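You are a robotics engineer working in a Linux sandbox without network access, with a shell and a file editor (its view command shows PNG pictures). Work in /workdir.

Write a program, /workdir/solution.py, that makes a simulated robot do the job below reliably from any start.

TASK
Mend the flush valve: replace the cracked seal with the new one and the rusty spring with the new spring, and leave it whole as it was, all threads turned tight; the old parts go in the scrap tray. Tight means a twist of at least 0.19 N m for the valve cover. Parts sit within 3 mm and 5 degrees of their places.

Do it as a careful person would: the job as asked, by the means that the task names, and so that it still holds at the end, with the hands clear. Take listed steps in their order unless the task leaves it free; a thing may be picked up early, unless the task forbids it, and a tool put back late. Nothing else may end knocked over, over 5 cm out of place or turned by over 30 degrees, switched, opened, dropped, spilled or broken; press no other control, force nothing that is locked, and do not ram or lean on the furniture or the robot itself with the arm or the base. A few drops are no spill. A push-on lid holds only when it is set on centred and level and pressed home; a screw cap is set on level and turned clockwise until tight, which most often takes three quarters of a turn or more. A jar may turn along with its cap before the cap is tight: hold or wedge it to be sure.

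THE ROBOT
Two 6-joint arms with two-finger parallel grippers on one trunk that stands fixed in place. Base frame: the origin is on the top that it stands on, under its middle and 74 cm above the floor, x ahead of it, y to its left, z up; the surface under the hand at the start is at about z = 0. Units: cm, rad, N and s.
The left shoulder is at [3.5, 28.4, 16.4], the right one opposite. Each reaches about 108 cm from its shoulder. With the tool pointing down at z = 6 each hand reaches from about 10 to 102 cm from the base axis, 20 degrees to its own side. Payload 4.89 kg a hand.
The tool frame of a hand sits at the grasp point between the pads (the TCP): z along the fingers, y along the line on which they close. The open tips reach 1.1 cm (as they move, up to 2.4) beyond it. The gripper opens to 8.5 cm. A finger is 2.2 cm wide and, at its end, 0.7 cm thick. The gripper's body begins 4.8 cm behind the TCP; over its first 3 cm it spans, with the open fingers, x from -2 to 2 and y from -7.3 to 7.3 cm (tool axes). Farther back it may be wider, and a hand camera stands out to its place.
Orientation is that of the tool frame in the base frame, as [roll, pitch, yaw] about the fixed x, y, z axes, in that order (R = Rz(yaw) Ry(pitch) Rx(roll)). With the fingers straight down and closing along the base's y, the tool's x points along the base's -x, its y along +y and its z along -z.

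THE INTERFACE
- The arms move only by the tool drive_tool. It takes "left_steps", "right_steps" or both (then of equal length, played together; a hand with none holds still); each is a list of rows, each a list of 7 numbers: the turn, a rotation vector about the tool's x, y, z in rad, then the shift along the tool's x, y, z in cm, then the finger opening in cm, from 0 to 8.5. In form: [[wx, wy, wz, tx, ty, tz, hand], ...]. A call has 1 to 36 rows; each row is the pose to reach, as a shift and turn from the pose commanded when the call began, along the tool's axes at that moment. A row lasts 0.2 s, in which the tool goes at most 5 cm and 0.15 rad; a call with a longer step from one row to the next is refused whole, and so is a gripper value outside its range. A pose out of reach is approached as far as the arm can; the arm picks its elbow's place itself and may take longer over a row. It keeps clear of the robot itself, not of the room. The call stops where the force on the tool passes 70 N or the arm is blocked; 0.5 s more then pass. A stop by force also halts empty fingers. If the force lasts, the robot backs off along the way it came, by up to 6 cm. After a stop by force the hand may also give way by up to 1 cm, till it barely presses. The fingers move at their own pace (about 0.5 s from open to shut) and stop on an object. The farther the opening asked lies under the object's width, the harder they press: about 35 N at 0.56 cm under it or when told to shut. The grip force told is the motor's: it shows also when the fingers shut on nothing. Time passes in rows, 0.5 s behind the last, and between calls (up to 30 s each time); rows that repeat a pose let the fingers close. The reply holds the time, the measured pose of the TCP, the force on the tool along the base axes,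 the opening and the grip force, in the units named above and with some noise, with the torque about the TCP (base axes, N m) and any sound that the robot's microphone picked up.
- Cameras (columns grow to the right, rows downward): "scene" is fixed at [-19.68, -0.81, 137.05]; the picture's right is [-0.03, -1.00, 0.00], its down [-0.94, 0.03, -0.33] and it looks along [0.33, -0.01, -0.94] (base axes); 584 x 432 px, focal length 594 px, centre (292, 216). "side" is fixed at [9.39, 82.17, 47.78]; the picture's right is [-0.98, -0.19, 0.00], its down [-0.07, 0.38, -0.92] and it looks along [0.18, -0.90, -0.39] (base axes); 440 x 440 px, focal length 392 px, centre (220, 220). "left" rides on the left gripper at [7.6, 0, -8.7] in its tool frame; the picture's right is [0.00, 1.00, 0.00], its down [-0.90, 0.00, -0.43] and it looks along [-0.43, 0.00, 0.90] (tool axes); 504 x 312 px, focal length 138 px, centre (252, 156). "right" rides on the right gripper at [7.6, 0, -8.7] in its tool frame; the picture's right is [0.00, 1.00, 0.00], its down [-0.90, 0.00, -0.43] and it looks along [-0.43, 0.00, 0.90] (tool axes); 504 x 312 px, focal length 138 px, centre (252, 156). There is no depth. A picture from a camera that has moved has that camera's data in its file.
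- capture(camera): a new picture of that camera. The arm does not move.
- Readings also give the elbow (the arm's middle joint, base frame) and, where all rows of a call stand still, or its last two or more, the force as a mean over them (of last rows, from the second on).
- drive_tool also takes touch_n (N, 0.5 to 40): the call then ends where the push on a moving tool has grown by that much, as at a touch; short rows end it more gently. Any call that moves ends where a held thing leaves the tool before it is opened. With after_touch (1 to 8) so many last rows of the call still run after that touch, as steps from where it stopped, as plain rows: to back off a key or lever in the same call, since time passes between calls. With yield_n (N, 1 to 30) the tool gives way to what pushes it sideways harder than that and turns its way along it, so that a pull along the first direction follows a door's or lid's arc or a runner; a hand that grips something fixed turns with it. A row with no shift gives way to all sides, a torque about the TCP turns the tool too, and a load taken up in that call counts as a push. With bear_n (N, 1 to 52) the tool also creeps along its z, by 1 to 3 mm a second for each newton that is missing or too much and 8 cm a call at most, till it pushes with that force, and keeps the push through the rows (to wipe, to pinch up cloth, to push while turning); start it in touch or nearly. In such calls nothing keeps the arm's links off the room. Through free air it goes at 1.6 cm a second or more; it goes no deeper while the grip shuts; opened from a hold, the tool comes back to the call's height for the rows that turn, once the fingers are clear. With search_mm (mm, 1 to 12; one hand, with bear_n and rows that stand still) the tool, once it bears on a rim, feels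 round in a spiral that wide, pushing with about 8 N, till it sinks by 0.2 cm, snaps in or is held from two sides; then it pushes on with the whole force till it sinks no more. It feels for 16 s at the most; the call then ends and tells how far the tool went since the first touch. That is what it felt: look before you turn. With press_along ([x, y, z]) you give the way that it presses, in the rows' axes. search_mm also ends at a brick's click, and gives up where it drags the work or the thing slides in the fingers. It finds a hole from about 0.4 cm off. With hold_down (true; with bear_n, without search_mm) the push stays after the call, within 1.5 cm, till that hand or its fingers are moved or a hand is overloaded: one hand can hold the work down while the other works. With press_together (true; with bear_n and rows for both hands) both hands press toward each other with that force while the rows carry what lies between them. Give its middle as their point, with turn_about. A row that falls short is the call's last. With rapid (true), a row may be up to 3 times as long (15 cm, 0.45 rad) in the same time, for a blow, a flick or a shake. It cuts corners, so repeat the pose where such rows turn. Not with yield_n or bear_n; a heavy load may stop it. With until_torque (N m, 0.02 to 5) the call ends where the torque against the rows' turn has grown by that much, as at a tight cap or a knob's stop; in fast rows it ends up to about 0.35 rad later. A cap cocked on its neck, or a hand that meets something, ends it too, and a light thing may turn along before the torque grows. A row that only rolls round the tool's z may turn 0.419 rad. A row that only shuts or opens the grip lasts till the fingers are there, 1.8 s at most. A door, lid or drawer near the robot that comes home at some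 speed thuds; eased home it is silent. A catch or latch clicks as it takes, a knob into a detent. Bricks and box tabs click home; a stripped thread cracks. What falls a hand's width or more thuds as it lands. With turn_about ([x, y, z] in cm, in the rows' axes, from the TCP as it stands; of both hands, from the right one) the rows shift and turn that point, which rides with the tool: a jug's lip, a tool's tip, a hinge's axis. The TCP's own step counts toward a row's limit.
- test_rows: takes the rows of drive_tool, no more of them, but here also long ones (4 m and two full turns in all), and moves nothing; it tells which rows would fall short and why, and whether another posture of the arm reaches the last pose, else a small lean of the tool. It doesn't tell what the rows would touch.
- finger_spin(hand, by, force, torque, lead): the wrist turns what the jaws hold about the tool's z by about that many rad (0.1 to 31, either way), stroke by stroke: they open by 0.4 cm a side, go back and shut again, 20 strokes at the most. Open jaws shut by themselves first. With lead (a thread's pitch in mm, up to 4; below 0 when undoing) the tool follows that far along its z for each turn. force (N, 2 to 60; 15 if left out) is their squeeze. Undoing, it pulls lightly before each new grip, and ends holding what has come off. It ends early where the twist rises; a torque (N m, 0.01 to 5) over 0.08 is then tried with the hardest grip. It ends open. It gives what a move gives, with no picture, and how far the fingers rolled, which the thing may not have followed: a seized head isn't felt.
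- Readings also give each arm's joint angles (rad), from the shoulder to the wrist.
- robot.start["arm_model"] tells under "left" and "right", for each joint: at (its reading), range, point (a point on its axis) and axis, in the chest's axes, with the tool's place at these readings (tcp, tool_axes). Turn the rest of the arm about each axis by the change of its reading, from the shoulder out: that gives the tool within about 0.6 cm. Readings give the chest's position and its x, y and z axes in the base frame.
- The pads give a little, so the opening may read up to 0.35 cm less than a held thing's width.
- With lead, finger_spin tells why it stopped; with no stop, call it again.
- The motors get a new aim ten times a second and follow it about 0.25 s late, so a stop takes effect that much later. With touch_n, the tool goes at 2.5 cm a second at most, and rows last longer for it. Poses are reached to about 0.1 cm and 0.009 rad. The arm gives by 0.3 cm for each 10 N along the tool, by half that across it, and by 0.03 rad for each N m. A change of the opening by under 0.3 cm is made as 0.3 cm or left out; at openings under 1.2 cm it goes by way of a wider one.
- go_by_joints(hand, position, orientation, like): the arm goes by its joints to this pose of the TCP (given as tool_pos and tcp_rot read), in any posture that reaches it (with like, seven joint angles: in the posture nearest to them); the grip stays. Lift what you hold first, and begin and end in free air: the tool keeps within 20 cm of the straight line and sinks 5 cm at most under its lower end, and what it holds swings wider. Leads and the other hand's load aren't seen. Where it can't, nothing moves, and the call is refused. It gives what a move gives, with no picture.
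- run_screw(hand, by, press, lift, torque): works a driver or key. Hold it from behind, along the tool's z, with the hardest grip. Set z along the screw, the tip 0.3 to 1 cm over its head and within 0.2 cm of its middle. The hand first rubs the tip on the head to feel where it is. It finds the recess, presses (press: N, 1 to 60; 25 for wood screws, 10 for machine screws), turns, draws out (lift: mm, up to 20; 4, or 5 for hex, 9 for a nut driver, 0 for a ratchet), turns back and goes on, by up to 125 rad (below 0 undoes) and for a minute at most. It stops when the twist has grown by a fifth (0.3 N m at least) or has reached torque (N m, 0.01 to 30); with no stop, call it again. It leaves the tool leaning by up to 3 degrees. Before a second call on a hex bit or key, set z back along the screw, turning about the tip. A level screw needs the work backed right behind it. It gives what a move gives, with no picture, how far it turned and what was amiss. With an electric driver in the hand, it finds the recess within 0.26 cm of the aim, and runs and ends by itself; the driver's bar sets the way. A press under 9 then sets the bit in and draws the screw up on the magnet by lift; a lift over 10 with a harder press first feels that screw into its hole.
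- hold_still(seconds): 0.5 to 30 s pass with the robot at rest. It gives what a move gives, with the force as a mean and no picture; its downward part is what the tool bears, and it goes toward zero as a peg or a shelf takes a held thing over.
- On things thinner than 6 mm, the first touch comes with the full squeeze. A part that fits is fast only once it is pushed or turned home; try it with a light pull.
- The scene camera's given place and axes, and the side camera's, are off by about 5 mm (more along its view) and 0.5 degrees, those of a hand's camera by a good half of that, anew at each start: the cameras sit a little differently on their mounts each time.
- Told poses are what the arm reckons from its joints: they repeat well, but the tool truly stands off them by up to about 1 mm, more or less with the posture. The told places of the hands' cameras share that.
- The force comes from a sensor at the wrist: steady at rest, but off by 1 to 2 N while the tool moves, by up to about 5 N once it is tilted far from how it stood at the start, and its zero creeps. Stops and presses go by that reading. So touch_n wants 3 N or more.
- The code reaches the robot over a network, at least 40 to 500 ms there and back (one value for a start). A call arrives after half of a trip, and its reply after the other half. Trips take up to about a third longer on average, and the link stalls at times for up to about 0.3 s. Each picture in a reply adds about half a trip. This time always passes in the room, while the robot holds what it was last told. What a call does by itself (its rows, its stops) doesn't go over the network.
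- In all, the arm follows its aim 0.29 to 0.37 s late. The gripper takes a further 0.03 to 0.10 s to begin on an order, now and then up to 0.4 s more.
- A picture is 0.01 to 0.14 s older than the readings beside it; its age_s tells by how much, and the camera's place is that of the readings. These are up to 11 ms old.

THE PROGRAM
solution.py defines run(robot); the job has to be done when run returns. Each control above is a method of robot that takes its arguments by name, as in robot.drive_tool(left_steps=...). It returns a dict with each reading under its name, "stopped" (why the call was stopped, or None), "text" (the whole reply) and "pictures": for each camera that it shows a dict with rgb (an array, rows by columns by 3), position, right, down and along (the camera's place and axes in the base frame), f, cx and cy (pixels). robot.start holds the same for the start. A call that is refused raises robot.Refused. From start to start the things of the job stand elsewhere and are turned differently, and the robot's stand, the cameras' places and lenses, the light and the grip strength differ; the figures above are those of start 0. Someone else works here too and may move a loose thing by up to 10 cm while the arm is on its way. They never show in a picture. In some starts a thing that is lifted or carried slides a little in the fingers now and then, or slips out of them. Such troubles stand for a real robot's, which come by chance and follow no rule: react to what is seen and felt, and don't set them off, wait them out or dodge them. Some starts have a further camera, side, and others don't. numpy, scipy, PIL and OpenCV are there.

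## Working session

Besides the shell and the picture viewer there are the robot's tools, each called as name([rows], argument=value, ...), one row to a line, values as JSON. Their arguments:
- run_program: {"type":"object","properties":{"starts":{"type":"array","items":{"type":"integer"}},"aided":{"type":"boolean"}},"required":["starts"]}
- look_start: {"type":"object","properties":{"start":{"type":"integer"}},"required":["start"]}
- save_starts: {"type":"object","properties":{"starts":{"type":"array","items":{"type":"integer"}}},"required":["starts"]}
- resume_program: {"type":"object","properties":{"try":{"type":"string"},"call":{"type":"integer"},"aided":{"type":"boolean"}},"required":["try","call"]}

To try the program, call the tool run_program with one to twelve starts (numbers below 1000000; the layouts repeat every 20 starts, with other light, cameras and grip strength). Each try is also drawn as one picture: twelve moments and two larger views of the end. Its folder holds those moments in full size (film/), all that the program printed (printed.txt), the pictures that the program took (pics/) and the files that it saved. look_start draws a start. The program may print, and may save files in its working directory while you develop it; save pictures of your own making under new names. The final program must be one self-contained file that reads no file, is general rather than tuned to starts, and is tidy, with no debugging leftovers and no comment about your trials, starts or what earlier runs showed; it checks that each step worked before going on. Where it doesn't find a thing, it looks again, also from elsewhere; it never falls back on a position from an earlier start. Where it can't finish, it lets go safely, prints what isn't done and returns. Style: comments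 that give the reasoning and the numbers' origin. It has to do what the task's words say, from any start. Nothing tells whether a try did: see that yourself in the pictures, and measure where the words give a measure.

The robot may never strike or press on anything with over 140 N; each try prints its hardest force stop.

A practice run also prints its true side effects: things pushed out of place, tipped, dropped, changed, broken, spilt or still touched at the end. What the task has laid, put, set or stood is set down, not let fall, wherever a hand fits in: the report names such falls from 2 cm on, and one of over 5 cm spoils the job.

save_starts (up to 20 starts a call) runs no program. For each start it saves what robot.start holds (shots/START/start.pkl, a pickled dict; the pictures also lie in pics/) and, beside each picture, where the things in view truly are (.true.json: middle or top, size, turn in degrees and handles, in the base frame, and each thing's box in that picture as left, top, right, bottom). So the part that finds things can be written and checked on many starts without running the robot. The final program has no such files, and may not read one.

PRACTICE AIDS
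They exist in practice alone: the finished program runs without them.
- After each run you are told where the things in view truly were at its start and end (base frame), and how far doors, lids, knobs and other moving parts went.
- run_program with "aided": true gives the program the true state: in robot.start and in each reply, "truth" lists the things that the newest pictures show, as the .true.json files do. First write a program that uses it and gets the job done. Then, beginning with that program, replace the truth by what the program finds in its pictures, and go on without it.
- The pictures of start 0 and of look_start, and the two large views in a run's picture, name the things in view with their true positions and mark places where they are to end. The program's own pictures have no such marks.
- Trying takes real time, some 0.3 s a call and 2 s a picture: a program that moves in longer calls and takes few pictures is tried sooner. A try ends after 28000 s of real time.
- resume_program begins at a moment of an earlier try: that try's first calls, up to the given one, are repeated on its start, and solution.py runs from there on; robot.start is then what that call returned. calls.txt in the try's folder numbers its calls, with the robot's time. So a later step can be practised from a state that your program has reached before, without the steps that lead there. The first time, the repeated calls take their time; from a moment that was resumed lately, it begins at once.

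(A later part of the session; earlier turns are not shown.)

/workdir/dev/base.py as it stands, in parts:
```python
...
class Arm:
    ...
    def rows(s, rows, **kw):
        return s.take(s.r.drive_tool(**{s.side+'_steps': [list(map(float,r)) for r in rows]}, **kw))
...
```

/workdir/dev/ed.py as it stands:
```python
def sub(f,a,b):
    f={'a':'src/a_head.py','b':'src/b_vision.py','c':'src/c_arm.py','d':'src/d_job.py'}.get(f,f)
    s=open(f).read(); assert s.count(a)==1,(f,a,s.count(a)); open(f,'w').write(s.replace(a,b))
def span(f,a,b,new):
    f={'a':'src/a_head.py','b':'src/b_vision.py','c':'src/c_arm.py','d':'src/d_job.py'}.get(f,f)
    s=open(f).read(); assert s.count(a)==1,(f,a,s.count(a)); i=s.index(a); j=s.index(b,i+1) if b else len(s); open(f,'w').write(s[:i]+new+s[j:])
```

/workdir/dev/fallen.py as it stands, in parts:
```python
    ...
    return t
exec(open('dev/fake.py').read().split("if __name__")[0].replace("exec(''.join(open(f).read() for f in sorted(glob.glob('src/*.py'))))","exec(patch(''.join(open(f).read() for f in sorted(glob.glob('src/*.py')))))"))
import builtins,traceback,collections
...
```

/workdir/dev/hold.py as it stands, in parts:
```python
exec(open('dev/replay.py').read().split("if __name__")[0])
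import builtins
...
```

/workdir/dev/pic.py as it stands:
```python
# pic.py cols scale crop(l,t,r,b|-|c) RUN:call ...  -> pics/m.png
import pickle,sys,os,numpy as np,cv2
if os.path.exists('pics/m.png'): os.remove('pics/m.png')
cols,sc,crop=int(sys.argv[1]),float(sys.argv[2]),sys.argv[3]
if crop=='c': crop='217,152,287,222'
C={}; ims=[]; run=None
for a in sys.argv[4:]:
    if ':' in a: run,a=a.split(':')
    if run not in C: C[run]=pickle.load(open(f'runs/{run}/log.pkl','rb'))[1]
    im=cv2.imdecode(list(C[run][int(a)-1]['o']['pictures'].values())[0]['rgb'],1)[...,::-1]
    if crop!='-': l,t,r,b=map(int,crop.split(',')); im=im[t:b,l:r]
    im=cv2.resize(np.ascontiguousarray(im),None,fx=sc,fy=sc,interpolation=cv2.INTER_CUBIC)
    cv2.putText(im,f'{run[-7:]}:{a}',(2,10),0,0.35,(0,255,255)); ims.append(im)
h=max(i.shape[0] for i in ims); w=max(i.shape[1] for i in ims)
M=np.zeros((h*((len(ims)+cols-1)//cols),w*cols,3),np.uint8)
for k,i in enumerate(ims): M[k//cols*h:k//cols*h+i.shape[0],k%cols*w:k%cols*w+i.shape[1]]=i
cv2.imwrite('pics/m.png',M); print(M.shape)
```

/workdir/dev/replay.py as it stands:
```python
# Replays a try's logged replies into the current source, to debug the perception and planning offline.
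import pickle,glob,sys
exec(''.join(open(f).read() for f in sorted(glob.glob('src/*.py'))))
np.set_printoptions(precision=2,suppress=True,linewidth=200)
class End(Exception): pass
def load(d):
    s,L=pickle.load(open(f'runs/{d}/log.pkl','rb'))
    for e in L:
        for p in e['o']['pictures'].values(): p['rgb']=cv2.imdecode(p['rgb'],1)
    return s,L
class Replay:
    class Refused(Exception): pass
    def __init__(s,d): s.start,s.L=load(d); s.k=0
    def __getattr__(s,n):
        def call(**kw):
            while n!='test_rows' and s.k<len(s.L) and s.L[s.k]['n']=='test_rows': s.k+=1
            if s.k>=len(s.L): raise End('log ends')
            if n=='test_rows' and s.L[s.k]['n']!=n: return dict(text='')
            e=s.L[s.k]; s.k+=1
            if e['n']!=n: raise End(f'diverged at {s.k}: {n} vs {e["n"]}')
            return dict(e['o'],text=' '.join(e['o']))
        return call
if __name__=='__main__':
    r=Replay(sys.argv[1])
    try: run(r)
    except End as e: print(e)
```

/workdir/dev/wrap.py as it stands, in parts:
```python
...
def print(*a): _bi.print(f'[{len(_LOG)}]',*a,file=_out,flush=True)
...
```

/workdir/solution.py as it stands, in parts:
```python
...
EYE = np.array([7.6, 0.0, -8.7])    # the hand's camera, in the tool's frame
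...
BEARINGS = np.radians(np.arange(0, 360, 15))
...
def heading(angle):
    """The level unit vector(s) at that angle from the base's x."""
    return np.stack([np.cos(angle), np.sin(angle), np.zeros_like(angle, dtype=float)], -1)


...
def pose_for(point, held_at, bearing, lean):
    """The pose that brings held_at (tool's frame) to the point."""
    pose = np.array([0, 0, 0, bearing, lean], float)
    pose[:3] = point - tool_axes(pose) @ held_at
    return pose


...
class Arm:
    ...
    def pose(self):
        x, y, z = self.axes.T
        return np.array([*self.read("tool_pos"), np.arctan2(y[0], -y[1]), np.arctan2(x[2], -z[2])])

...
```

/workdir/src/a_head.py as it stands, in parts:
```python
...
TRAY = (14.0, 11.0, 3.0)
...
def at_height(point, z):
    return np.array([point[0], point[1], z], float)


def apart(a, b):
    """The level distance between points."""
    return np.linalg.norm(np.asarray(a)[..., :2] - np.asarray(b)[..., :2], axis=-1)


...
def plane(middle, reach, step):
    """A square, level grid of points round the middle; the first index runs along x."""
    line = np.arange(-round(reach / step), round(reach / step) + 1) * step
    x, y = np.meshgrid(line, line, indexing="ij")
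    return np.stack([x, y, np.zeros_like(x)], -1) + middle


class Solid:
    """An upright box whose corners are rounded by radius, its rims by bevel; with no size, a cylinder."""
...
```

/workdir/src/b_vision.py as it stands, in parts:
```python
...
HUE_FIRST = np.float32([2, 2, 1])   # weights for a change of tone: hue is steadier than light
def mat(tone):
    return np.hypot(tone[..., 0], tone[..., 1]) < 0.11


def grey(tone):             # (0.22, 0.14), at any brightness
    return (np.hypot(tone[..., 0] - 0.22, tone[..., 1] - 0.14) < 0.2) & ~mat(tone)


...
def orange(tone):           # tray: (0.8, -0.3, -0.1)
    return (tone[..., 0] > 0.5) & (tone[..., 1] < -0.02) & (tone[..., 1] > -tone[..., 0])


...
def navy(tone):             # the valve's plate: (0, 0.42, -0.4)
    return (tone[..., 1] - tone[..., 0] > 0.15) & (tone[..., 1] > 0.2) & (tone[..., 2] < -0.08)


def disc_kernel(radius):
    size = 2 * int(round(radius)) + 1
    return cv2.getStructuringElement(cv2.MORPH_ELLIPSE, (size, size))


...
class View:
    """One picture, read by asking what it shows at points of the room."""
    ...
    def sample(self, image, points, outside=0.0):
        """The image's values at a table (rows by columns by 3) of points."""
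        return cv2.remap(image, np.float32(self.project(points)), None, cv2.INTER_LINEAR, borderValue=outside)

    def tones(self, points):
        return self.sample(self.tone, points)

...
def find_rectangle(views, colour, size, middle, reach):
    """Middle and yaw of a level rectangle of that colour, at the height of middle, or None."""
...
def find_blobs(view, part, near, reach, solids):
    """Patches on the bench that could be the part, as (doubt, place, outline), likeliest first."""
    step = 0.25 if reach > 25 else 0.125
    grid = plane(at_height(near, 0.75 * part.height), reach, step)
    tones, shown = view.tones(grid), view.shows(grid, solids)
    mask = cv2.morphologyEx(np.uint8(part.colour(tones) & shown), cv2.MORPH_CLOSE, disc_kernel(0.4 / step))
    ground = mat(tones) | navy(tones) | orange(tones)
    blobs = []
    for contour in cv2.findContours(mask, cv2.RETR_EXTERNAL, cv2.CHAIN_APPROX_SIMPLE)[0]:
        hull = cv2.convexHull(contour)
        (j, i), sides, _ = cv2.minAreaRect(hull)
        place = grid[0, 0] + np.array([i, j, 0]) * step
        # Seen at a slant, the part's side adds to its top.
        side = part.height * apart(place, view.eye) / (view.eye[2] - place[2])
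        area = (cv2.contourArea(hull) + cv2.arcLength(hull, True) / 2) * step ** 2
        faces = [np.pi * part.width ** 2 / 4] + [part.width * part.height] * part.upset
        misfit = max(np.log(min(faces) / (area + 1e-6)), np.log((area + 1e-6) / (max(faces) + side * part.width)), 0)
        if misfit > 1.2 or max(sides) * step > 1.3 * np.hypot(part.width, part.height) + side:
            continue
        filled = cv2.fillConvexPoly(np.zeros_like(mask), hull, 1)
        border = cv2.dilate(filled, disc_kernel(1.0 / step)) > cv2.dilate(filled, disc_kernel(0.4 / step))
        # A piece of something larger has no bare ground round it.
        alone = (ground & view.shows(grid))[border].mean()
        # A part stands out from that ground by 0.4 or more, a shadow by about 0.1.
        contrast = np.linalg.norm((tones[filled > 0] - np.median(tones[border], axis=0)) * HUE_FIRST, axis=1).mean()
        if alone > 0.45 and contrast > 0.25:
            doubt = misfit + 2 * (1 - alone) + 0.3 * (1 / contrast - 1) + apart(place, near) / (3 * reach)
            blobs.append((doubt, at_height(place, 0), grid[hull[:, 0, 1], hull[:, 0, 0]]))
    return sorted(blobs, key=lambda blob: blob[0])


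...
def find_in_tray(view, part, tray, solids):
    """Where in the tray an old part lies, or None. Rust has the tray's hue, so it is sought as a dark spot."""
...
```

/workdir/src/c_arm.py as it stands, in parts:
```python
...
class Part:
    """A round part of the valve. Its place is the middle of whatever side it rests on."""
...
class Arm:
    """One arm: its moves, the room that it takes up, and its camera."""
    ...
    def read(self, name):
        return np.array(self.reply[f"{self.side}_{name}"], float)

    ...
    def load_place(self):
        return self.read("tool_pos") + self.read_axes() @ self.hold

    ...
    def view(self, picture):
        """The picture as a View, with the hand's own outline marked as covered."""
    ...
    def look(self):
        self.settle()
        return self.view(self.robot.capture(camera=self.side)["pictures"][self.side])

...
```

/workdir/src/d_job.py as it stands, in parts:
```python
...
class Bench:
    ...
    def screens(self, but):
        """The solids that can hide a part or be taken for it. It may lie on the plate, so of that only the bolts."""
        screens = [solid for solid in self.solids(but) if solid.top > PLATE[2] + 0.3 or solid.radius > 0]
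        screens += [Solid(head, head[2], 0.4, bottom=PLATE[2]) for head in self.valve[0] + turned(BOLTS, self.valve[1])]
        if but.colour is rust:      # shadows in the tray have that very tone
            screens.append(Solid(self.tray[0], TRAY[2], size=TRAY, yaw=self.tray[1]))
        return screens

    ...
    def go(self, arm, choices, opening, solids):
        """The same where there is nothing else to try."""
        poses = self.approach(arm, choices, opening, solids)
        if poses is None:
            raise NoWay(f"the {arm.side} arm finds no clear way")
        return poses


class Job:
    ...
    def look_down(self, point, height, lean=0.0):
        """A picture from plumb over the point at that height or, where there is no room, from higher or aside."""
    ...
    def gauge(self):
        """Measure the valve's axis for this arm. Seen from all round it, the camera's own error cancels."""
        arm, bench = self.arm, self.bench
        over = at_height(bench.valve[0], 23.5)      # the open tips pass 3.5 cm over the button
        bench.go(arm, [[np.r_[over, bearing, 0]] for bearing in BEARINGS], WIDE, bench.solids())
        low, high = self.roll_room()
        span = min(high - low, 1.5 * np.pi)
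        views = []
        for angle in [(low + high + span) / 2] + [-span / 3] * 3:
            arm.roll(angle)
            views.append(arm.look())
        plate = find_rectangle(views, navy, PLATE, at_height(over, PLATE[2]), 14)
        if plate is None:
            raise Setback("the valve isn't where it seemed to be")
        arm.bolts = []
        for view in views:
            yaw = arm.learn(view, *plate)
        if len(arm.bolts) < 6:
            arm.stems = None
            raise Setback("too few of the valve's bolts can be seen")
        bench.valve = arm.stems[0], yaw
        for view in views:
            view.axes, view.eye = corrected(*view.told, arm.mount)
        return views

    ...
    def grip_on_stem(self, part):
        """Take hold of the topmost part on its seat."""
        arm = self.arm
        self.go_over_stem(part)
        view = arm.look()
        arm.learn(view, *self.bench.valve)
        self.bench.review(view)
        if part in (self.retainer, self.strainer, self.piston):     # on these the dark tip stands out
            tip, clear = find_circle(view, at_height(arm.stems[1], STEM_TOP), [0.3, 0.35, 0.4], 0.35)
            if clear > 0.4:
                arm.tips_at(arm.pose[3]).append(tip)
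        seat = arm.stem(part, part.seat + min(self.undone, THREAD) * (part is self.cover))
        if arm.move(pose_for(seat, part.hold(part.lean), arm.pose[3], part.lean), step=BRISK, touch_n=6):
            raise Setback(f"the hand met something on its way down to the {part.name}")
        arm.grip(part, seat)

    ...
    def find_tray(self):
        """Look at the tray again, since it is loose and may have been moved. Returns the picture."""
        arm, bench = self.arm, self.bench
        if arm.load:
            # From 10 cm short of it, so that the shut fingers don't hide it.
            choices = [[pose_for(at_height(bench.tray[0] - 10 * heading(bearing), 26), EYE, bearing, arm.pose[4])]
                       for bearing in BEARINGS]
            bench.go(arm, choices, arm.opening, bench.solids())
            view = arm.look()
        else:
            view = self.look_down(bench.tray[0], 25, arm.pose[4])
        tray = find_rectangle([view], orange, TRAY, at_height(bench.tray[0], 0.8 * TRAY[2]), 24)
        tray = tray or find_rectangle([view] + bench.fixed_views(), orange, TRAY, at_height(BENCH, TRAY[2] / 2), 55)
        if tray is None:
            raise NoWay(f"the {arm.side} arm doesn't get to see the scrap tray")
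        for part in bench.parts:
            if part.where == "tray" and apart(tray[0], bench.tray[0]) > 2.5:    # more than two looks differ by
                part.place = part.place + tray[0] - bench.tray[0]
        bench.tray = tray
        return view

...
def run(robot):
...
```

```bash
cd /workdir && cp dev/final_v1.py solution.py; for s in 83 84 85 86 90; do echo "== $s"; grep -E "DROP|Setback|Giving" runs/029_start$s/log.txt | sed 's/Setback: the //' | cut -c1-90 | head -9; done
```

```text
== 83
[29] DROP push button [22.2 -6.  25.6  2.1 -0. ]
[31] push button has slipped out of the fingers.
[91] DROP rusty spring [27.4 14.  19.1 -1.7  0.7]
[93] rusty spring has slipped out of the fingers.
[167] rusty spring is nowhere to be seen.
[254] rusty spring is nowhere to be seen.
[331] rusty spring is nowhere to be seen.
[409] piston has slipped out of the fingers.
[583] fingers shut to 0.0 cm, so they haven't got the push button.
== 84
[29] DROP push button [ 16.9 -10.4  25.6   2.1   0. ]
[31] push button has slipped out of the fingers.
[106] push button is nowhere to be seen.
[225] push button is nowhere to be seen.
[300] push button is nowhere to be seen.
[300] Giving up: the push button can't be brought to the bench.
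== 85
[29] DROP push button [19.2 -4.6 25.6  2.1  0. ]
[31] push button has slipped out of the fingers.
[112] push button is nowhere to be seen.
[237] valve cover has slipped out of the fingers.
[330] Setback: stopped in row 7 (left hand): the arm was blocked (arm near the robot's bod
[347] new seal isn't where it was.
[392] DROP piston [35.7  7.9 25.7 -2.1  0.7]
[394] piston has slipped out of the fingers.
== 86
[167] DROP piston [28.9 -2.  25.8 -1.4  0.7]
[169] piston has slipped out of the fingers.
[197] right hand has no room to grip the piston.
[218] right hand has no room to grip the piston.
[243] left hand has no room to grip the piston.
[252] right hand has no room to grip the piston.
[261] left hand has no room to grip the piston.
[270] right hand has no room to grip the piston.
[279] left hand has no room to grip the piston.
== 90
[100] DROP strainer [28.   1.2 25.8 -0.9  0.7]
[102] strainer has slipped out of the fingers.
[121] DROP piston [28.4 -2.5 25.7 -0.9  0.7]
[123] piston has slipped out of the fingers.
[147] Setback: something is in the way under the cracked seal.
[176] Setback: something is in the way under the cracked seal.
[205] Setback: something is in the way under the cracked seal.
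[234] Setback: something is in the way under the cracked seal.
[263] Setback: something is in the way under the cracked seal.
```

```bash
cd /workdir && S() { python dev/show.py "$@" | sed 's/ F(.*) g / g /; s/{.head.*}//' | cut -c1-170; }; S 029_start90 138 180 "cracked" "scrap" | grep -E "capture|lower" | sed 's/attempt.//'; echo; S 029_start84 31 52 button | grep capture; echo; S 029_start85 31 52 button | grep capture;  S 029_start85 326 331 xx; echo; S 029_start83 93 106 rusty | grep capture;  S 029_start83 570 584 button; echo; S 029_start86 170 197 piston | grep capture
```

```text
144 capture right scrap/find_tray/look cracked s(37.5 24.3 12.4)153 scrap(26.4 27.3 0.4)-91 scrap tra(26.4 27.3 1.5)-91
147 271s lower_onto/plumb touch_n=3.5 (26.73 28.87 5.01) y2.36 g 3.77 32.1 STOP row 6: touch  cracked s(26.4 29.2 2.9)93 scrap(26.4 27.3 0.4)-91 scrap tra(26.4 27.3 1.5)-
151 281s lower_onto/plumb touch_n=3.5 (16.49 14.43 2.70) y-2.36 g 3.77 32.0 STOP row 16: touch  cracked s(16.2 14.1 0.6)-177 scrap(26.4 27.3 0.4)-91 scrap tra(26.4 27.3 1
157 capture right lies_well/find_tray/look_down/look cracked s(16.2 14.1 0.5)-177 scrap(26.4 27.3 0.4)-91 scrap tra(26.4 27.3 1.5)-91
161 capture right lies_well/locate/look_down/look cracked s(16.2 14.1 0.5)-177 scrap(26.4 27.3 0.4)-91 scrap tra(26.4 27.3 1.5)-91
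165 capture right pick_up/look cracked s(16.2 14.1 0.5)-177 scrap(26.4 27.3 0.4)-91 scrap tra(26.4 27.3 1.5)-91
173 capture right scrap/find_tray/look cracked s(36.1 27.3 12.4)139 scrap(26.4 27.3 0.4)-91 scrap tra(26.4 27.3 1.5)-91
176 314s lower_onto/plumb touch_n=3.5 (26.80 28.77 4.97) y2.36 g 3.77 32.0 STOP row 6: touch  cracked s(26.3 29.3 2.9)94 scrap(26.4 27.3 0.4)-91 scrap tra(26.4 27.3 1.5)-
180 324s lower_onto/plumb touch_n=3.5 (16.52 14.54 2.80) y-2.36 g 3.72 31.6 STOP row 15: touch  cracked s(16.0 14.0 0.7)-176 scrap(26.4 27.3 0.4)-91 scrap tra(26.4 27.3 1

37 capture right attempt/lies_well/locate/leads/look_down/look push butt(17.2 -9.0 1.2)-91
38 capture scene attempt/lies_well/locate/leads/fixed_views push butt(17.2 -9.0 1.2)-91
39 capture side attempt/lies_well/locate/leads/fixed_views push butt(17.2 -9.0 1.2)-91
43 capture right attempt/lies_well/locate/look_down/look push butt(17.2 -9.0 1.2)-91
50 capture right attempt/lies_well/locate/look_down/look push butt(17.2 -9.0 1.2)-91

37 capture right attempt/lies_well/locate/leads/look_down/look push butt(19.2 -45.3 1.2)-160
38 capture scene attempt/lies_well/locate/leads/fixed_views push butt(19.2 -45.3 1.2)-160
39 capture side attempt/lies_well/locate/leads/fixed_views push butt(19.2 -45.3 1.2)-160
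43 capture right attempt/lies_well/locate/look_down/look 
47 capture right attempt/lies_well/locate/look_down/look 
51 capture right attempt/lies_well/locate/look_down/look 
326 443s _mv/move  (23.35 25.13 6.64) y-2.62 g 3.67 29.6   
327 446s lower_onto/plumb touch_n=3.5 (23.38 25.12 3.07) y-2.62 g 3.67 29.4 STOP row 15 (left hand): touch  
328 448s release/set_fingers  (23.38 25.12 3.06) y-2.62 g 4.69 0.1   
330 450s _mv/move  (23.27 25.98 13.45) y-2.51 g 8.53 0.1 STOP row 7 (left hand): the arm was blocked (arm near the robot's body) {'stops so far': 1} 
331 451s _mv/move  (23.28 25.96 13.44) y-2.52 g 8.53 0.1  {'stops so far': 1} 

99 capture right attempt/lies_well/find_tray/look_down/look rusty spr(26.9 11.7 1.4)-180
103 capture right attempt/lies_well/locate/leads/look_down/look rusty spr(26.9 11.7 1.4)-180
104 capture scene attempt/lies_well/locate/leads/fixed_views rusty spr(26.9 11.7 1.4)-180
105 capture side attempt/lies_well/locate/leads/fixed_views rusty spr(26.9 11.7 1.4)-180
570 907s lower_onto/plumb touch_n=3.5 (26.64 -22.59 2.82) y-0.79 g 3.28 30.0 STOP row 16: touch  push butt(26.9 -22.8 1.2)-120
571 908s release/set_fingers  (26.64 -22.59 2.82) y-0.79 g 4.84 0.1   push butt(26.9 -22.8 1.2)-120
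573 912s _mv/move  (21.61 -17.59 16.33) y-0.78 g 8.53 0.1   push butt(26.9 -22.8 1.2)-120
574 913s settle/set_fingers  (21.62 -17.59 16.33) y-0.78 g 8.53 0.1   push butt(26.9 -22.8 1.2)-120
575 capture right attempt/fetch/locate/look_down/look push butt(26.9 -22.8 1.2)-120
577 918s _mv/move  (30.78 -16.16 8.58) y-2.10 g 4.84 0.0   push butt(26.9 -22.8 1.2)-120
578 919s settle/set_fingers  (30.77 -16.15 8.56) y-2.09 g 4.84 0.2   push butt(26.9 -22.8 1.2)-120
579 capture right attempt/fetch/pick_up/look push butt(26.9 -22.8 1.2)-120
580 921s _mv/move  (26.94 -22.75 6.28) y-2.09 g 4.84 0.0   push butt(17.7 -24.1 1.2)-119
581 924s _mv/move touch_n=4 (27.04 -22.84 2.54) y-2.10 g 4.84 0.0   push butt(17.7 -24.1 1.2)-119
582 926s grip/set_fingers  (27.01 -22.82 2.42) y-2.09 g 0.0 23.4   push butt(17.7 -24.1 1.2)-119
583 927s grip/set_fingers  (27.01 -22.82 2.52) y-2.09 g 4.81 0.0   push butt(17.7 -24.1 1.2)-119
584 928s _mv/move  (27.01 -22.83 7.98) y-2.10 g 4.81 0.0   push butt(17.7 -24.1 1.2)-119

175 capture right attempt/fetch/locate/leads/look_down/look piston(39.4 1.1 1.8)177
176 capture scene attempt/fetch/locate/leads/fixed_views piston(39.4 1.1 1.8)177
177 capture side attempt/fetch/locate/leads/fixed_views piston(39.4 1.1 1.8)177
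181 capture right attempt/fetch/locate/leads/sweep/look_down/look piston(39.4 1.1 1.8)177
182 capture scene attempt/fetch/locate/leads/fixed_views piston(39.4 1.1 1.8)177
183 capture side attempt/fetch/locate/leads/fixed_views piston(39.4 1.1 1.8)177
187 capture right attempt/fetch/locate/leads/sweep/look_down/look piston(39.4 1.1 1.8)177
188 capture scene attempt/fetch/locate/leads/fixed_views piston(39.4 1.1 1.8)177
189 capture side attempt/fetch/locate/leads/fixed_views piston(39.4 1.1 1.8)177
193 capture right attempt/fetch/locate/look_down/look piston(39.4 1.1 1.8)177
197 capture right attempt/fetch/locate/look_down/look piston(39.4 1.1 1.8)177
```

```bash
cd /workdir && python dev/pic.py 3 0.9 - 029_start84:37 029_start85:37 029_start83:99 029_start86:197 029_start90:144 157; python - <<'E'
import pickle
s,L=pickle.load(open('runs/029_start90/log.pkl','rb')); last=None
for k,e in enumerate(L[:150],1):
    T={t['name']:t for t in e['o'].get('truth',[])}
    if 'scrap' in T:
        v=(T['scrap']['top'],T.get('rusty spring',{}).get('centre'))
        if v!=last and v[1] and v[1][2]<15: print(k,e['st'][-3:],v)
        last=v
E
```

```text
(562, 1362, 3)
76 ['take_off', 'grip_on_stem', 'look'] ([27.8, 22.0, 0.4], [24.4, -4.9, 13.0])
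81 ['approach', '_mv', 'move'] ([27.8, 22.0, 0.4], [38.2, 24.5, 12.8])
85 ['approach', '_mv', 'move'] ([27.8, 22.0, 0.4], [27.8, 18.6, 5.0])
86 ['scrap', 'lower_onto', 'plumb'] ([27.8, 22.0, 0.4], [27.9, 18.5, 1.4])
108 ['leads', 'look_down', 'look'] ([27.8, 22.0, 0.4], [27.9, 18.5, 1.4])
129 ['leads', 'look_down', 'look'] ([26.4, 27.3, 0.4], [26.8, 26.6, 1.4])
144 ['scrap', 'find_tray', 'look'] ([26.4, 27.3, 0.4], [26.8, 26.6, 1.4])
```

View /workdir/pics/m.png

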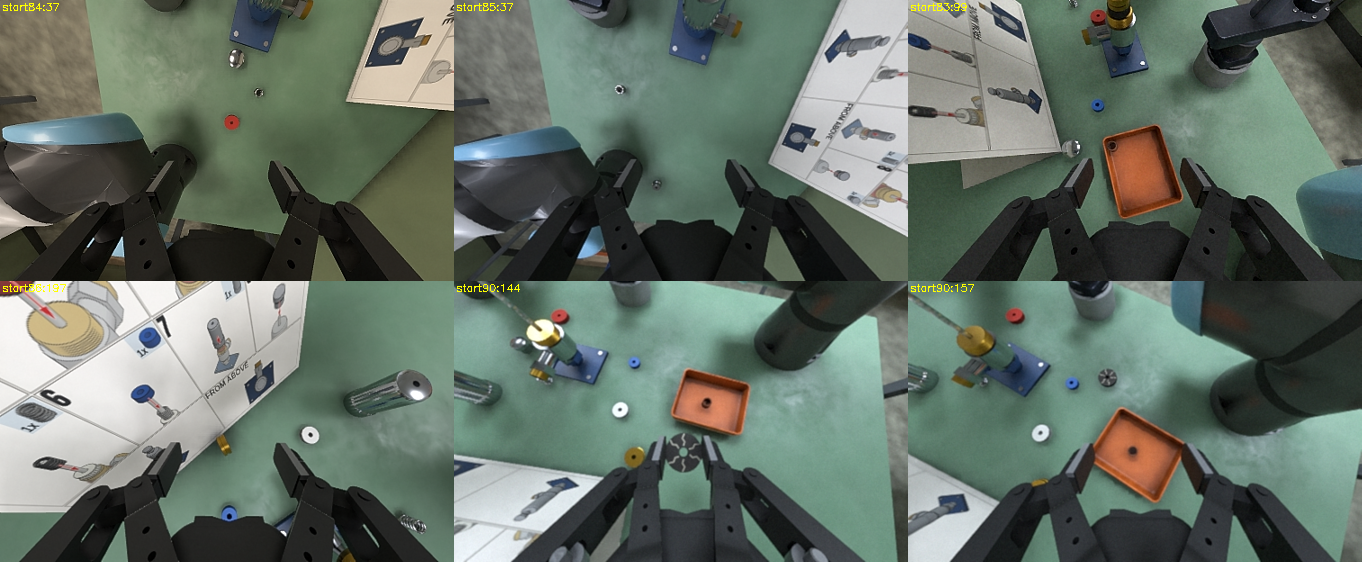

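```bash
cd /workdir && cat > dev/blobs.py <<'E'
# blobs.py RUN from to : why find_blobs takes or refuses the patch at the part's true place
src=open('dev/replay.py').read().split("if __name__")[0]
src=src.replace("exec(''.join(open(f).read() for f in sorted(glob.glob('src/*.py'))))","exec(patch(''.join(open(f).read() for f in sorted(glob.glob('src/*.py')))))")
def patch(t):
    t=t.replace("    blobs = []\n    for contour","    blobs = []; tr=note(view,part,near,reach,grid,shown,mask)\n    for contour")
    t=t.replace("        if misfit > 1.2","        if tr is not None and apart(place,tr)<3: builtins.print('   ',place[:2],'misfit',round(misfit,2),'sides',np.array(sides)*step,'area',round(area,1))\n        if misfit > 1.2")
    t=t.replace("        if alone > 0.45","        if tr is not None and apart(place,tr)<3: builtins.print('      alone',round(alone,2),'contrast',round(contrast,2))\n        if alone > 0.45")
    return t
exec(src)
import builtins
cv2.setNumThreads(1)
r=Replay(sys.argv[1]); a,b=int(sys.argv[2]),int(sys.argv[3])
def note(view,part,near,reach,grid,shown,mask):
    if r.k>b: raise End('')
    T=[t for e in r.L[:r.k] for t in e['o'].get('truth',[]) if t['name']==part.name]
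    if r.k<a or not T: return None
    tr=np.array(T[-1]['centre']); d=apart(grid,tr)<part.width/2
    builtins.print(r.k,part.name,'eye',view.eye,'near',near[:2],reach,'shown',d.any() and round(shown[d].mean(),2),'mask',d.any() and round(mask[d].mean(),2))
    if r.k==a:
        j=sys._getframe().f_back
        while 'job' not in j.f_locals: j=j.f_back
        builtins.print([(p.name,p.place,p.sure) for p in j.f_locals['job'].bench.parts if p.where=='bench'])
    return tr
print=lambda *a:None
try: run(r)
except End as e: pass
E
python dev/blobs.py 029_start84 37 56 | cut -c1-220
```

```text
37 push button eye [ 16.38 -13.98  33.72] near [ 16.01 -13.97] 24 shown 1.0 mask 1.0
[('push button', array([ 16.01, -13.97,   0.  ]), False), ('new seal', array([ 20.5 , -23.37,   0.  ]), True), ('new spring', array([ 24.75, -14.25,   0.  ]), True)]
39 push button eye [ 26.67 -12.89 111.64] near [19.38  0.  ] 55 shown 1.0 mask 0.72
    [16.82 -7.51] misfit 1.2 sides [5.93 7.76] area 32.7
39 push button eye [  11.39 -115.2    64.67] near [19.38  0.  ] 55 shown 0.99 mask 0.65
    [18.07 -8.56] misfit 0 sides [3.36 3.18] area 10.0
      alone 0.95 contrast 0.54
    [15.38 -7.25] misfit 15.87 sides [0. 0.] area 0.0
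43 push button eye [18.42 -8.57 24.67] near [ 16.01 -13.97] 13 shown 1.0 mask 1.0
43 push button eye [18.42 -8.57 24.67] near [18.07 -8.56] 14 shown 1.0 mask 1.0
50 push button eye [ 23.03 -23.89  24.64] near [ 16.01 -13.97] 13 shown 0.0 mask 0.0
50 push button eye [ 23.03 -23.89  24.64] near [ 22.82 -23.89] 14 shown 0.0 mask 0.0
56 push button eye [25.19  0.18 41.66] near [25.19  0.18] 40 shown 1.0 mask 1.0
    [18.85 -8.31] misfit 1.03 sides [5.52 8.06] area 31.4
56 push button eye [ 26.67 -12.89 111.64] near [25.19  0.18] 40 shown 1.0 mask 1.0
```

```bash
cd /workdir && python - <<'E'
exec(open('dev/replay.py').read().split("if __name__")[0])
s,L=load('029_start84'); rows=[]
for k in (37,43):
    p=list(L[k-1]['o']['pictures'].values())[0]; v=View(p); g=plane(np.array([15,-10,1.7]),14,0.125); t=v.tones(g)
    im=v.sample(p['rgb'],g)[...,::-1]; d=np.linalg.norm(t*HUE_FIRST,axis=-1)
    f=lambda m:np.dstack([np.uint8(m)]*3)
    rows.append(np.hstack([im,f(grey(t)*255),f(np.clip(d*255,0,255))]+[f(255*cv2.morphologyEx(np.uint8(grey(t)&(d>x)),cv2.MORPH_CLOSE,disc_kernel(3.2))) for x in(0.35,0.45)]))
cv2.imwrite('pics/m.png',np.vstack(rows))
E
```

```text
(no output)
```

View /workdir/pics/m.png

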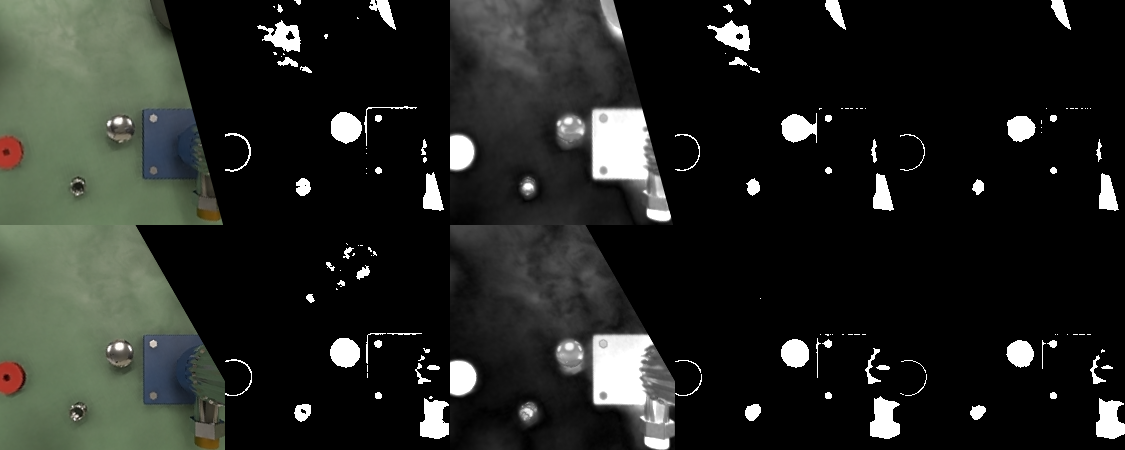

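```bash
cd /workdir && python - <<'E'
exec(open('dev/ed.py').read())
sub('b','''    ground = mat(tones) | navy(tones) | orange(tones)
    blobs = []
    for contour in cv2.findContours(mask, cv2.RETR_EXTERNAL, cv2.CHAIN_APPROX_SIMPLE)[0]:
''','''    # Blur draws a thin line of mixed tone round coloured things. Where one joins the part, its core stands in.
    cores = cv2.morphologyEx(mask, cv2.MORPH_OPEN, disc_kernel(0.3 / step))
    ground = mat(tones) | navy(tones) | orange(tones)
    blobs = []
    for contour in (c for m in (mask, cores) for c in cv2.findContours(m, cv2.RETR_EXTERNAL, cv2.CHAIN_APPROX_NONE)[0]):
''')
sub('b','''        if misfit > 1.2 or max(sides) * step > 1.3 * np.hypot(part.width, part.height) + side:
            continue
''','''        if misfit > 1.2 or max(sides) * step > 1.3 * np.hypot(part.width, part.height) + side:
            continue
        if any(apart(place, blob[1]) < part.width / 2 for blob in blobs):
            continue
''')
sub('d','''        for part in bench.parts:
            if part.where == "tray" and apart(tray[0], bench.tray[0]) > 2.5:    # more than two looks differ by
                part.place = part.place + tray[0] - bench.tray[0]
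''','''        for part in bench.parts:
            place = find_in_tray(view, part, tray, []) if part.where == "tray" else None
            if place is not None and apart(place, part.place) > part.width:     # else the hand knew it better
                part.place = place
''')
E
python dev/blobs.py 029_start84 37 43 | cut -c1-120 | grep -v "^\["
cat > dev/intray.py <<'E'
# find_in_tray for the rusty spring in every logged look at the tray
exec(open('dev/replay.py').read().split("if __name__")[0])
cv2.setNumThreads(1); E=[]
for d in sys.argv[1:]:
    s,L=pickle.load(open(d+'/log.pkl','rb')); T={}
    for k,e in enumerate(L,1):
        T.update({t['name']:t for t in e['o'].get('truth',[])})
        if e['n']=='capture' and 'find_tray' in e['st'] and e['kw']['camera'] in('left','right') and 'rusty spring' in T:
            tr=np.array(T['scrap']['top']); sp=np.array(T['rusty spring']['centre']); se=np.array(T.get('cracked seal',{}).get('centre',[0,0,9]))
            if sp[2]>2 or apart(sp,tr)>8 or (se[2]<3 and apart(se,tr)<8): continue
            p=dict(e['o']['pictures'][e['kw']['camera']]); p['rgb']=cv2.imdecode(p['rgb'],1)
            class R: start=s
            a=Arm(R,e['kw']['camera']); a.reply=L[k-2]['o']; v=a.view(p)
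            tray=find_rectangle([v],orange,TRAY,at_height(tr,2.4),24); q=find_in_tray(v,Part('',1.85,2,0,rust),tray,[])
            E.append((int('look_down' not in e['st']),-1 if q is None else round(float(apart(q,sp)),1)))
for h in(0,1): print('held' if h else 'empty',sorted(x[1] for x in E if x[0]==h))
E
python dev/intray.py runs/021* runs/025* runs/029*; cat dev/survey.py | head -30
```

```text
37 push button eye [ 16.38 -13.98  33.72] near [ 16.01 -13.97] 24 shown 1.0 mask 1.0
    [17.26 -8.66] misfit 0.28 sides [3.75 4.38] area 13.7
      alone 0.98 contrast 0.43
empty [-1, -1, -1, 0.1, 0.1, 0.1, 0.1, 0.1, 0.1, 0.1, 0.1, 0.2, 0.2, 0.2, 0.2, 0.3, 0.3, 0.3, 0.3, 0.3, 0.3, 0.3, 0.4, 0.4, 0.4, 0.4, 0.5, 0.5, 0.5, 0.5, 0.5, 0.5, 0.5, 0.5, 0.5, 0.5, 0.5, 0.5, 0.6, 0.8]
held [-1, 0.1, 0.1, 0.1, 0.2, 0.3, 0.3, 0.3, 0.4, 0.4, 0.4, 0.4, 0.4, 0.4, 0.5, 0.5, 0.5, 0.5, 0.5, 0.5, 0.5, 0.5, 0.5, 0.5, 0.5, 0.6, 0.6, 0.6, 0.7, 0.7, 0.8, 0.8, 0.8, 1.0, 1.0, 9.7]
# Checks the survey against the truth on logged tries.
import sys,io,contextlib,json,re,os
exec(open('dev/replay.py').read().split("if __name__")[0])
cv2.setNumThreads(1)
for d in sys.argv[1:]:
    d=os.path.basename(d.rstrip('/'))
    try: r=Replay(d)
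    except Exception as e: continue
    k=int(d.split('start')[1])%20
    T={}
    for f in glob.glob(f'shots/{k}/pics/*.true.json'): T.update({t['name']:t for t in json.load(open(f))['things']})
    out=[]
    j=Job(r); b=j.bench; osg=b.sightings
    def sg(views,part,near,reach):
        o=osg(views,part,near,reach); t=T[part.name]['centre'] if part.name in T else [99,99]
        out.append(part.name[4:]+' '+''.join('o' if apart(p,t)<2.2 else 'x' for p in o[:7]))
        return o
    b.sightings=sg; j.locate=lambda p:out.append('LOC')
    try: j.survey()
    except (End,GiveUp) as e: out.append(str(e))
    print(d,j.arm.side,out,'pipe',b.pipe_sides,'leaf',None if not b.leaflet or 'leaflet' not in T else round(float(apart(b.leaflet[0],T['leaflet']['centre'])),1),'tray',None if not b.tray else round(float(apart(b.tray[0],T['scrap']['top'])),1),flush=True)
```

```bash
cd /workdir && python - <<'E'
exec(open('dev/ed.py').read())
sub('d','''        arm, bench = self.arm, self.bench
        if arm.load:
            # From 10 cm''','''        arm, bench, screens = self.arm, self.bench, []
        if arm.load:
            # From 10 cm''')
sub('d','''            view = arm.look()
        else:
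            view = self.look_down(bench.tray''','''            view, held = arm.look(), arm.load_place()
            screens.append(Solid(held, held[2] + arm.load.width, arm.load.width / 2 + 0.5, bottom=held[2]))
        else:
            view = self.look_down(bench.tray''')
sub('d','find_in_tray(view, part, tray, [])','find_in_tray(view, part, tray, screens)')
s=open('dev/intray.py').read()
s=s.replace("rust),tray,[])","rust),tray,[Solid(se,se[2]+3.3,2.4,bottom=se[2]-0.5)]*('look_down' not in e['st']))").replace("sorted(x[1] for x in E if x[0]==h))","[v for v in sorted(x[1] for x in E if x[0]==h) if v<0 or v>0.9],len(E))")
open('dev/intray.py','w').write(s)
E
python dev/intray.py runs/021* runs/025* runs/029*
cat > dev/regress.py <<'E'
# replays logs into the current source, and tells where its moves first differ from the logged ones
exec(open('dev/replay.py').read().split("if __name__")[0])
import builtins
cv2.setNumThreads(1); cs=Job.centre_spring; print=lambda *a:None; sd=Arm.send
def send(self,rows,**kw):
    try: return sd(self,rows,**kw)
    finally:
        o=r.L[r.k-1]['kw'].get(self.side+'_steps')
        if o is None or np.abs(np.array(o[-1])-rows[-1])[:6].max()>0.3: raise End(f'differs at {r.k} of {len(r.L)} {r.L[r.k-1]["st"][-5:-1]}')
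Arm.send=send; same=0
for d in sys.argv[1:]:
    r=Replay(d[5:]); Job.centre_spring=cs if any('centre_spring' in e['st'] for e in r.L) else lambda s:None
    try: run(r); same+=1
    except End as e: builtins.print(d[5:],e,flush=True)
builtins.print('same',same)
E
(timeout 500 python dev/regress.py runs/021* runs/025* > /tmp/a.txt 2>&1 & timeout 500 python dev/survey.py runs/01[6-9]* runs/02[09]* > /tmp/b.txt 2>&1; wait); cat /tmp/a.txt; wc -l < /tmp/b.txt; grep -vE "seal oo.*spring oo" /tmp/b.txt | cut -c1-100
```

```text
empty [-1, -1, -1] 76
held [-1, 1.0, 1.0, 9.7] 76
021_start48 differs at 399 of 413 ['transfer', 'attempt', 'fit_button', 'release']
021_start60 differs at 158 of 352 ['transfer', 'attempt', 'fit_ring', 'thread_on']
021_start66 differs at 178 of 341 ['transfer', 'attempt', 'fit_ring', 'release']
021_start75 differs at 213 of 359 ['transfer', 'attempt', 'fit_ring', 'release']
025_start1007 differs at 196 of 295 ['transfer', 'let_go', 'back_off']
same 11
72
016_start1 right ['diverged at 9: drive_tool vs capture'] pipe (-1, 1) leaf 2.8 tray 0.5
016_start10 right ['diverged at 9: drive_tool vs capture'] pipe (-1, 1) leaf 2.9 tray 0.2
016_start11 right ['diverged at 9: drive_tool vs capture'] pipe (-1, 1) leaf 2.3 tray 0.9
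016_start12 right ['diverged at 9: drive_tool vs capture'] pipe (-1, 1) leaf 2.1 tray 1.6
016_start14 right ['diverged at 9: drive_tool vs capture'] pipe (-1, 1) leaf 2.4 tray 1.6
016_start15 right ['diverged at 9: drive_tool vs capture'] pipe (-1, 1) leaf None tray 1.3
016_start2 right ['diverged at 9: drive_tool vs capture'] pipe (-1, 1) leaf 2.3 tray 1.0
016_start4 right ['diverged at 9: drive_tool vs capture'] pipe (-1, 1) leaf 2.0 tray 0.9
016_start5 right ['diverged at 9: drive_tool vs capture'] pipe (-1, 1) leaf 2.6 tray 0.7
016_start6 right ['diverged at 9: drive_tool vs capture'] pipe (-1, 1) leaf 2.2 tray 0.7
016_start8 right ['diverged at 9: drive_tool vs capture'] pipe (-1, 1) leaf 2.3 tray 1.3
016_start9 right ['diverged at 9: drive_tool vs capture'] pipe (-1, 1) leaf 2.0 tray 0.9
```

```bash
cd /workdir && sed 's/^            E.append/            if q is not None and apart(q,sp)>2: print(d,k,q,sp,tray,tr); im=p["rgb"][...,::-1].copy(); cv2.circle(im,tuple(np.int32(v.project(q+UP)).tolist()),6,(255,255,0)); cv2.imwrite("pics\/m.png",cv2.resize(im[60:230,150:350],None,fx=3,fy=3))\n&/' dev/intray.py > /tmp/it.py && python /tmp/it.py runs/021* runs/025* runs/029* | head -1; sed "s#^exec(open('dev/replay.py').read()#&.replace('src/*','dev/src_v1/*')#; s/cs=Job.centre_spring/cs=None/" dev/regress.py > /tmp/r1.py; python /tmp/r1.py runs/021_start{48,60,66,75} | cut -c1-50
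```

```text
runs/029_start80 161 [17.55 32.    0.4 ] [22.5 23.6  1.4] (array([21.55, 28.75,  0.  ]), np.float64(0.0)) [22.8 27.   0.4]
021_start48 differs at 399 of 413 ['transfer', 'at
021_start60 differs at 158 of 352 ['transfer', 'at
021_start66 differs at 178 of 341 ['transfer', 'at
021_start75 differs at 213 of 359 ['transfer', 'at
same 0
```

View /workdir/pics/m.png

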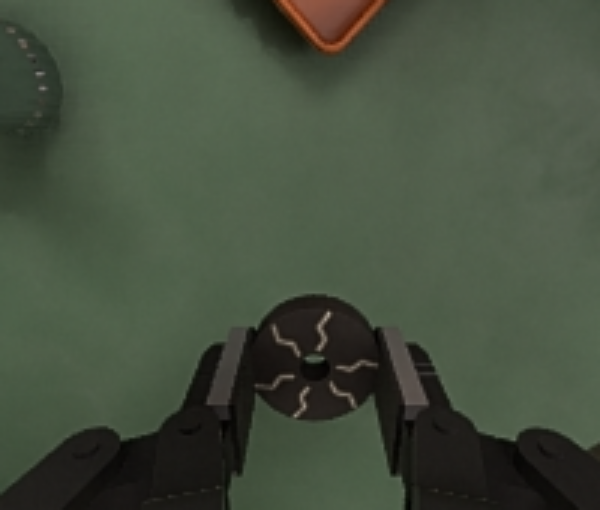

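```bash
cd /workdir && python - <<'E'
exec(open('dev/ed.py').read())
span('d','''            # From 10 cm short of it''','''            bench.go(arm, choices, arm.opening''','''            # Seen 0.3 rad off the fingers' direction, it is amid the picture and 10 cm clear of the held part.
            lean, height = arm.pose[4], 26
            eyes = at_height(bench.tray[0], height) - height * np.tan(lean - 0.3) * heading(BEARINGS)
            choices = [[pose_for(eye, EYE, bearing, lean)] for eye, bearing in zip(eyes, BEARINGS)]
''')
E
sed -n '/def find_tray/,/def scrap/p' src/d_job.py; cat src/*.py dev/x7.py dev/wrap.py > solution.py; timeout 200 python dev/fake2.py 50 56 | cut -c1-100
```

```text
    def find_tray(self):
        """Look at the tray again, since it is loose and may have been moved. Returns the picture."""
        arm, bench, screens = self.arm, self.bench, []
        if arm.load:
            # Seen 0.3 rad off the fingers' direction, it is amid the picture and 10 cm clear of the held part.
            lean, height = arm.pose[4], 26
            eyes = at_height(bench.tray[0], height) - height * np.tan(lean - 0.3) * heading(BEARINGS)
            choices = [[pose_for(eye, EYE, bearing, lean)] for eye, bearing in zip(eyes, BEARINGS)]
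            bench.go(arm, choices, arm.opening, bench.solids())
            view, held = arm.look(), arm.load_place()
            screens.append(Solid(held, held[2] + arm.load.width, arm.load.width / 2 + 0.5, bottom=held[2]))
        else:
            view = self.look_down(bench.tray[0], 25, arm.pose[4])
        tray = find_rectangle([view], orange, TRAY, at_height(bench.tray[0], 0.8 * TRAY[2]), 24)
        tray = tray or find_rectangle([view] + bench.fixed_views(), orange, TRAY, at_height(BENCH, TRAY[2] / 2), 55)
        if tray is None:
            raise NoWay(f"the {arm.side} arm doesn't get to see the scrap tray")
        for part in bench.parts:
            place = find_in_tray(view, part, tray, screens) if part.where == "tray" else None
            if place is not None and apart(place, part.place) > part.width:     # else the hand knew it better
                part.place = place
        bench.tray = tray
        return view

    def scrap(self):
50 0 t 427 cpu 2 []
51 0 t 420 cpu 3 []
52 0 t 461 cpu 4 ['left hand has no room to grip the new seal.']
53 0 t 452 cpu 3 []
54 0 t 444 cpu 3 []
55 0 t 466 cpu 3 []
```

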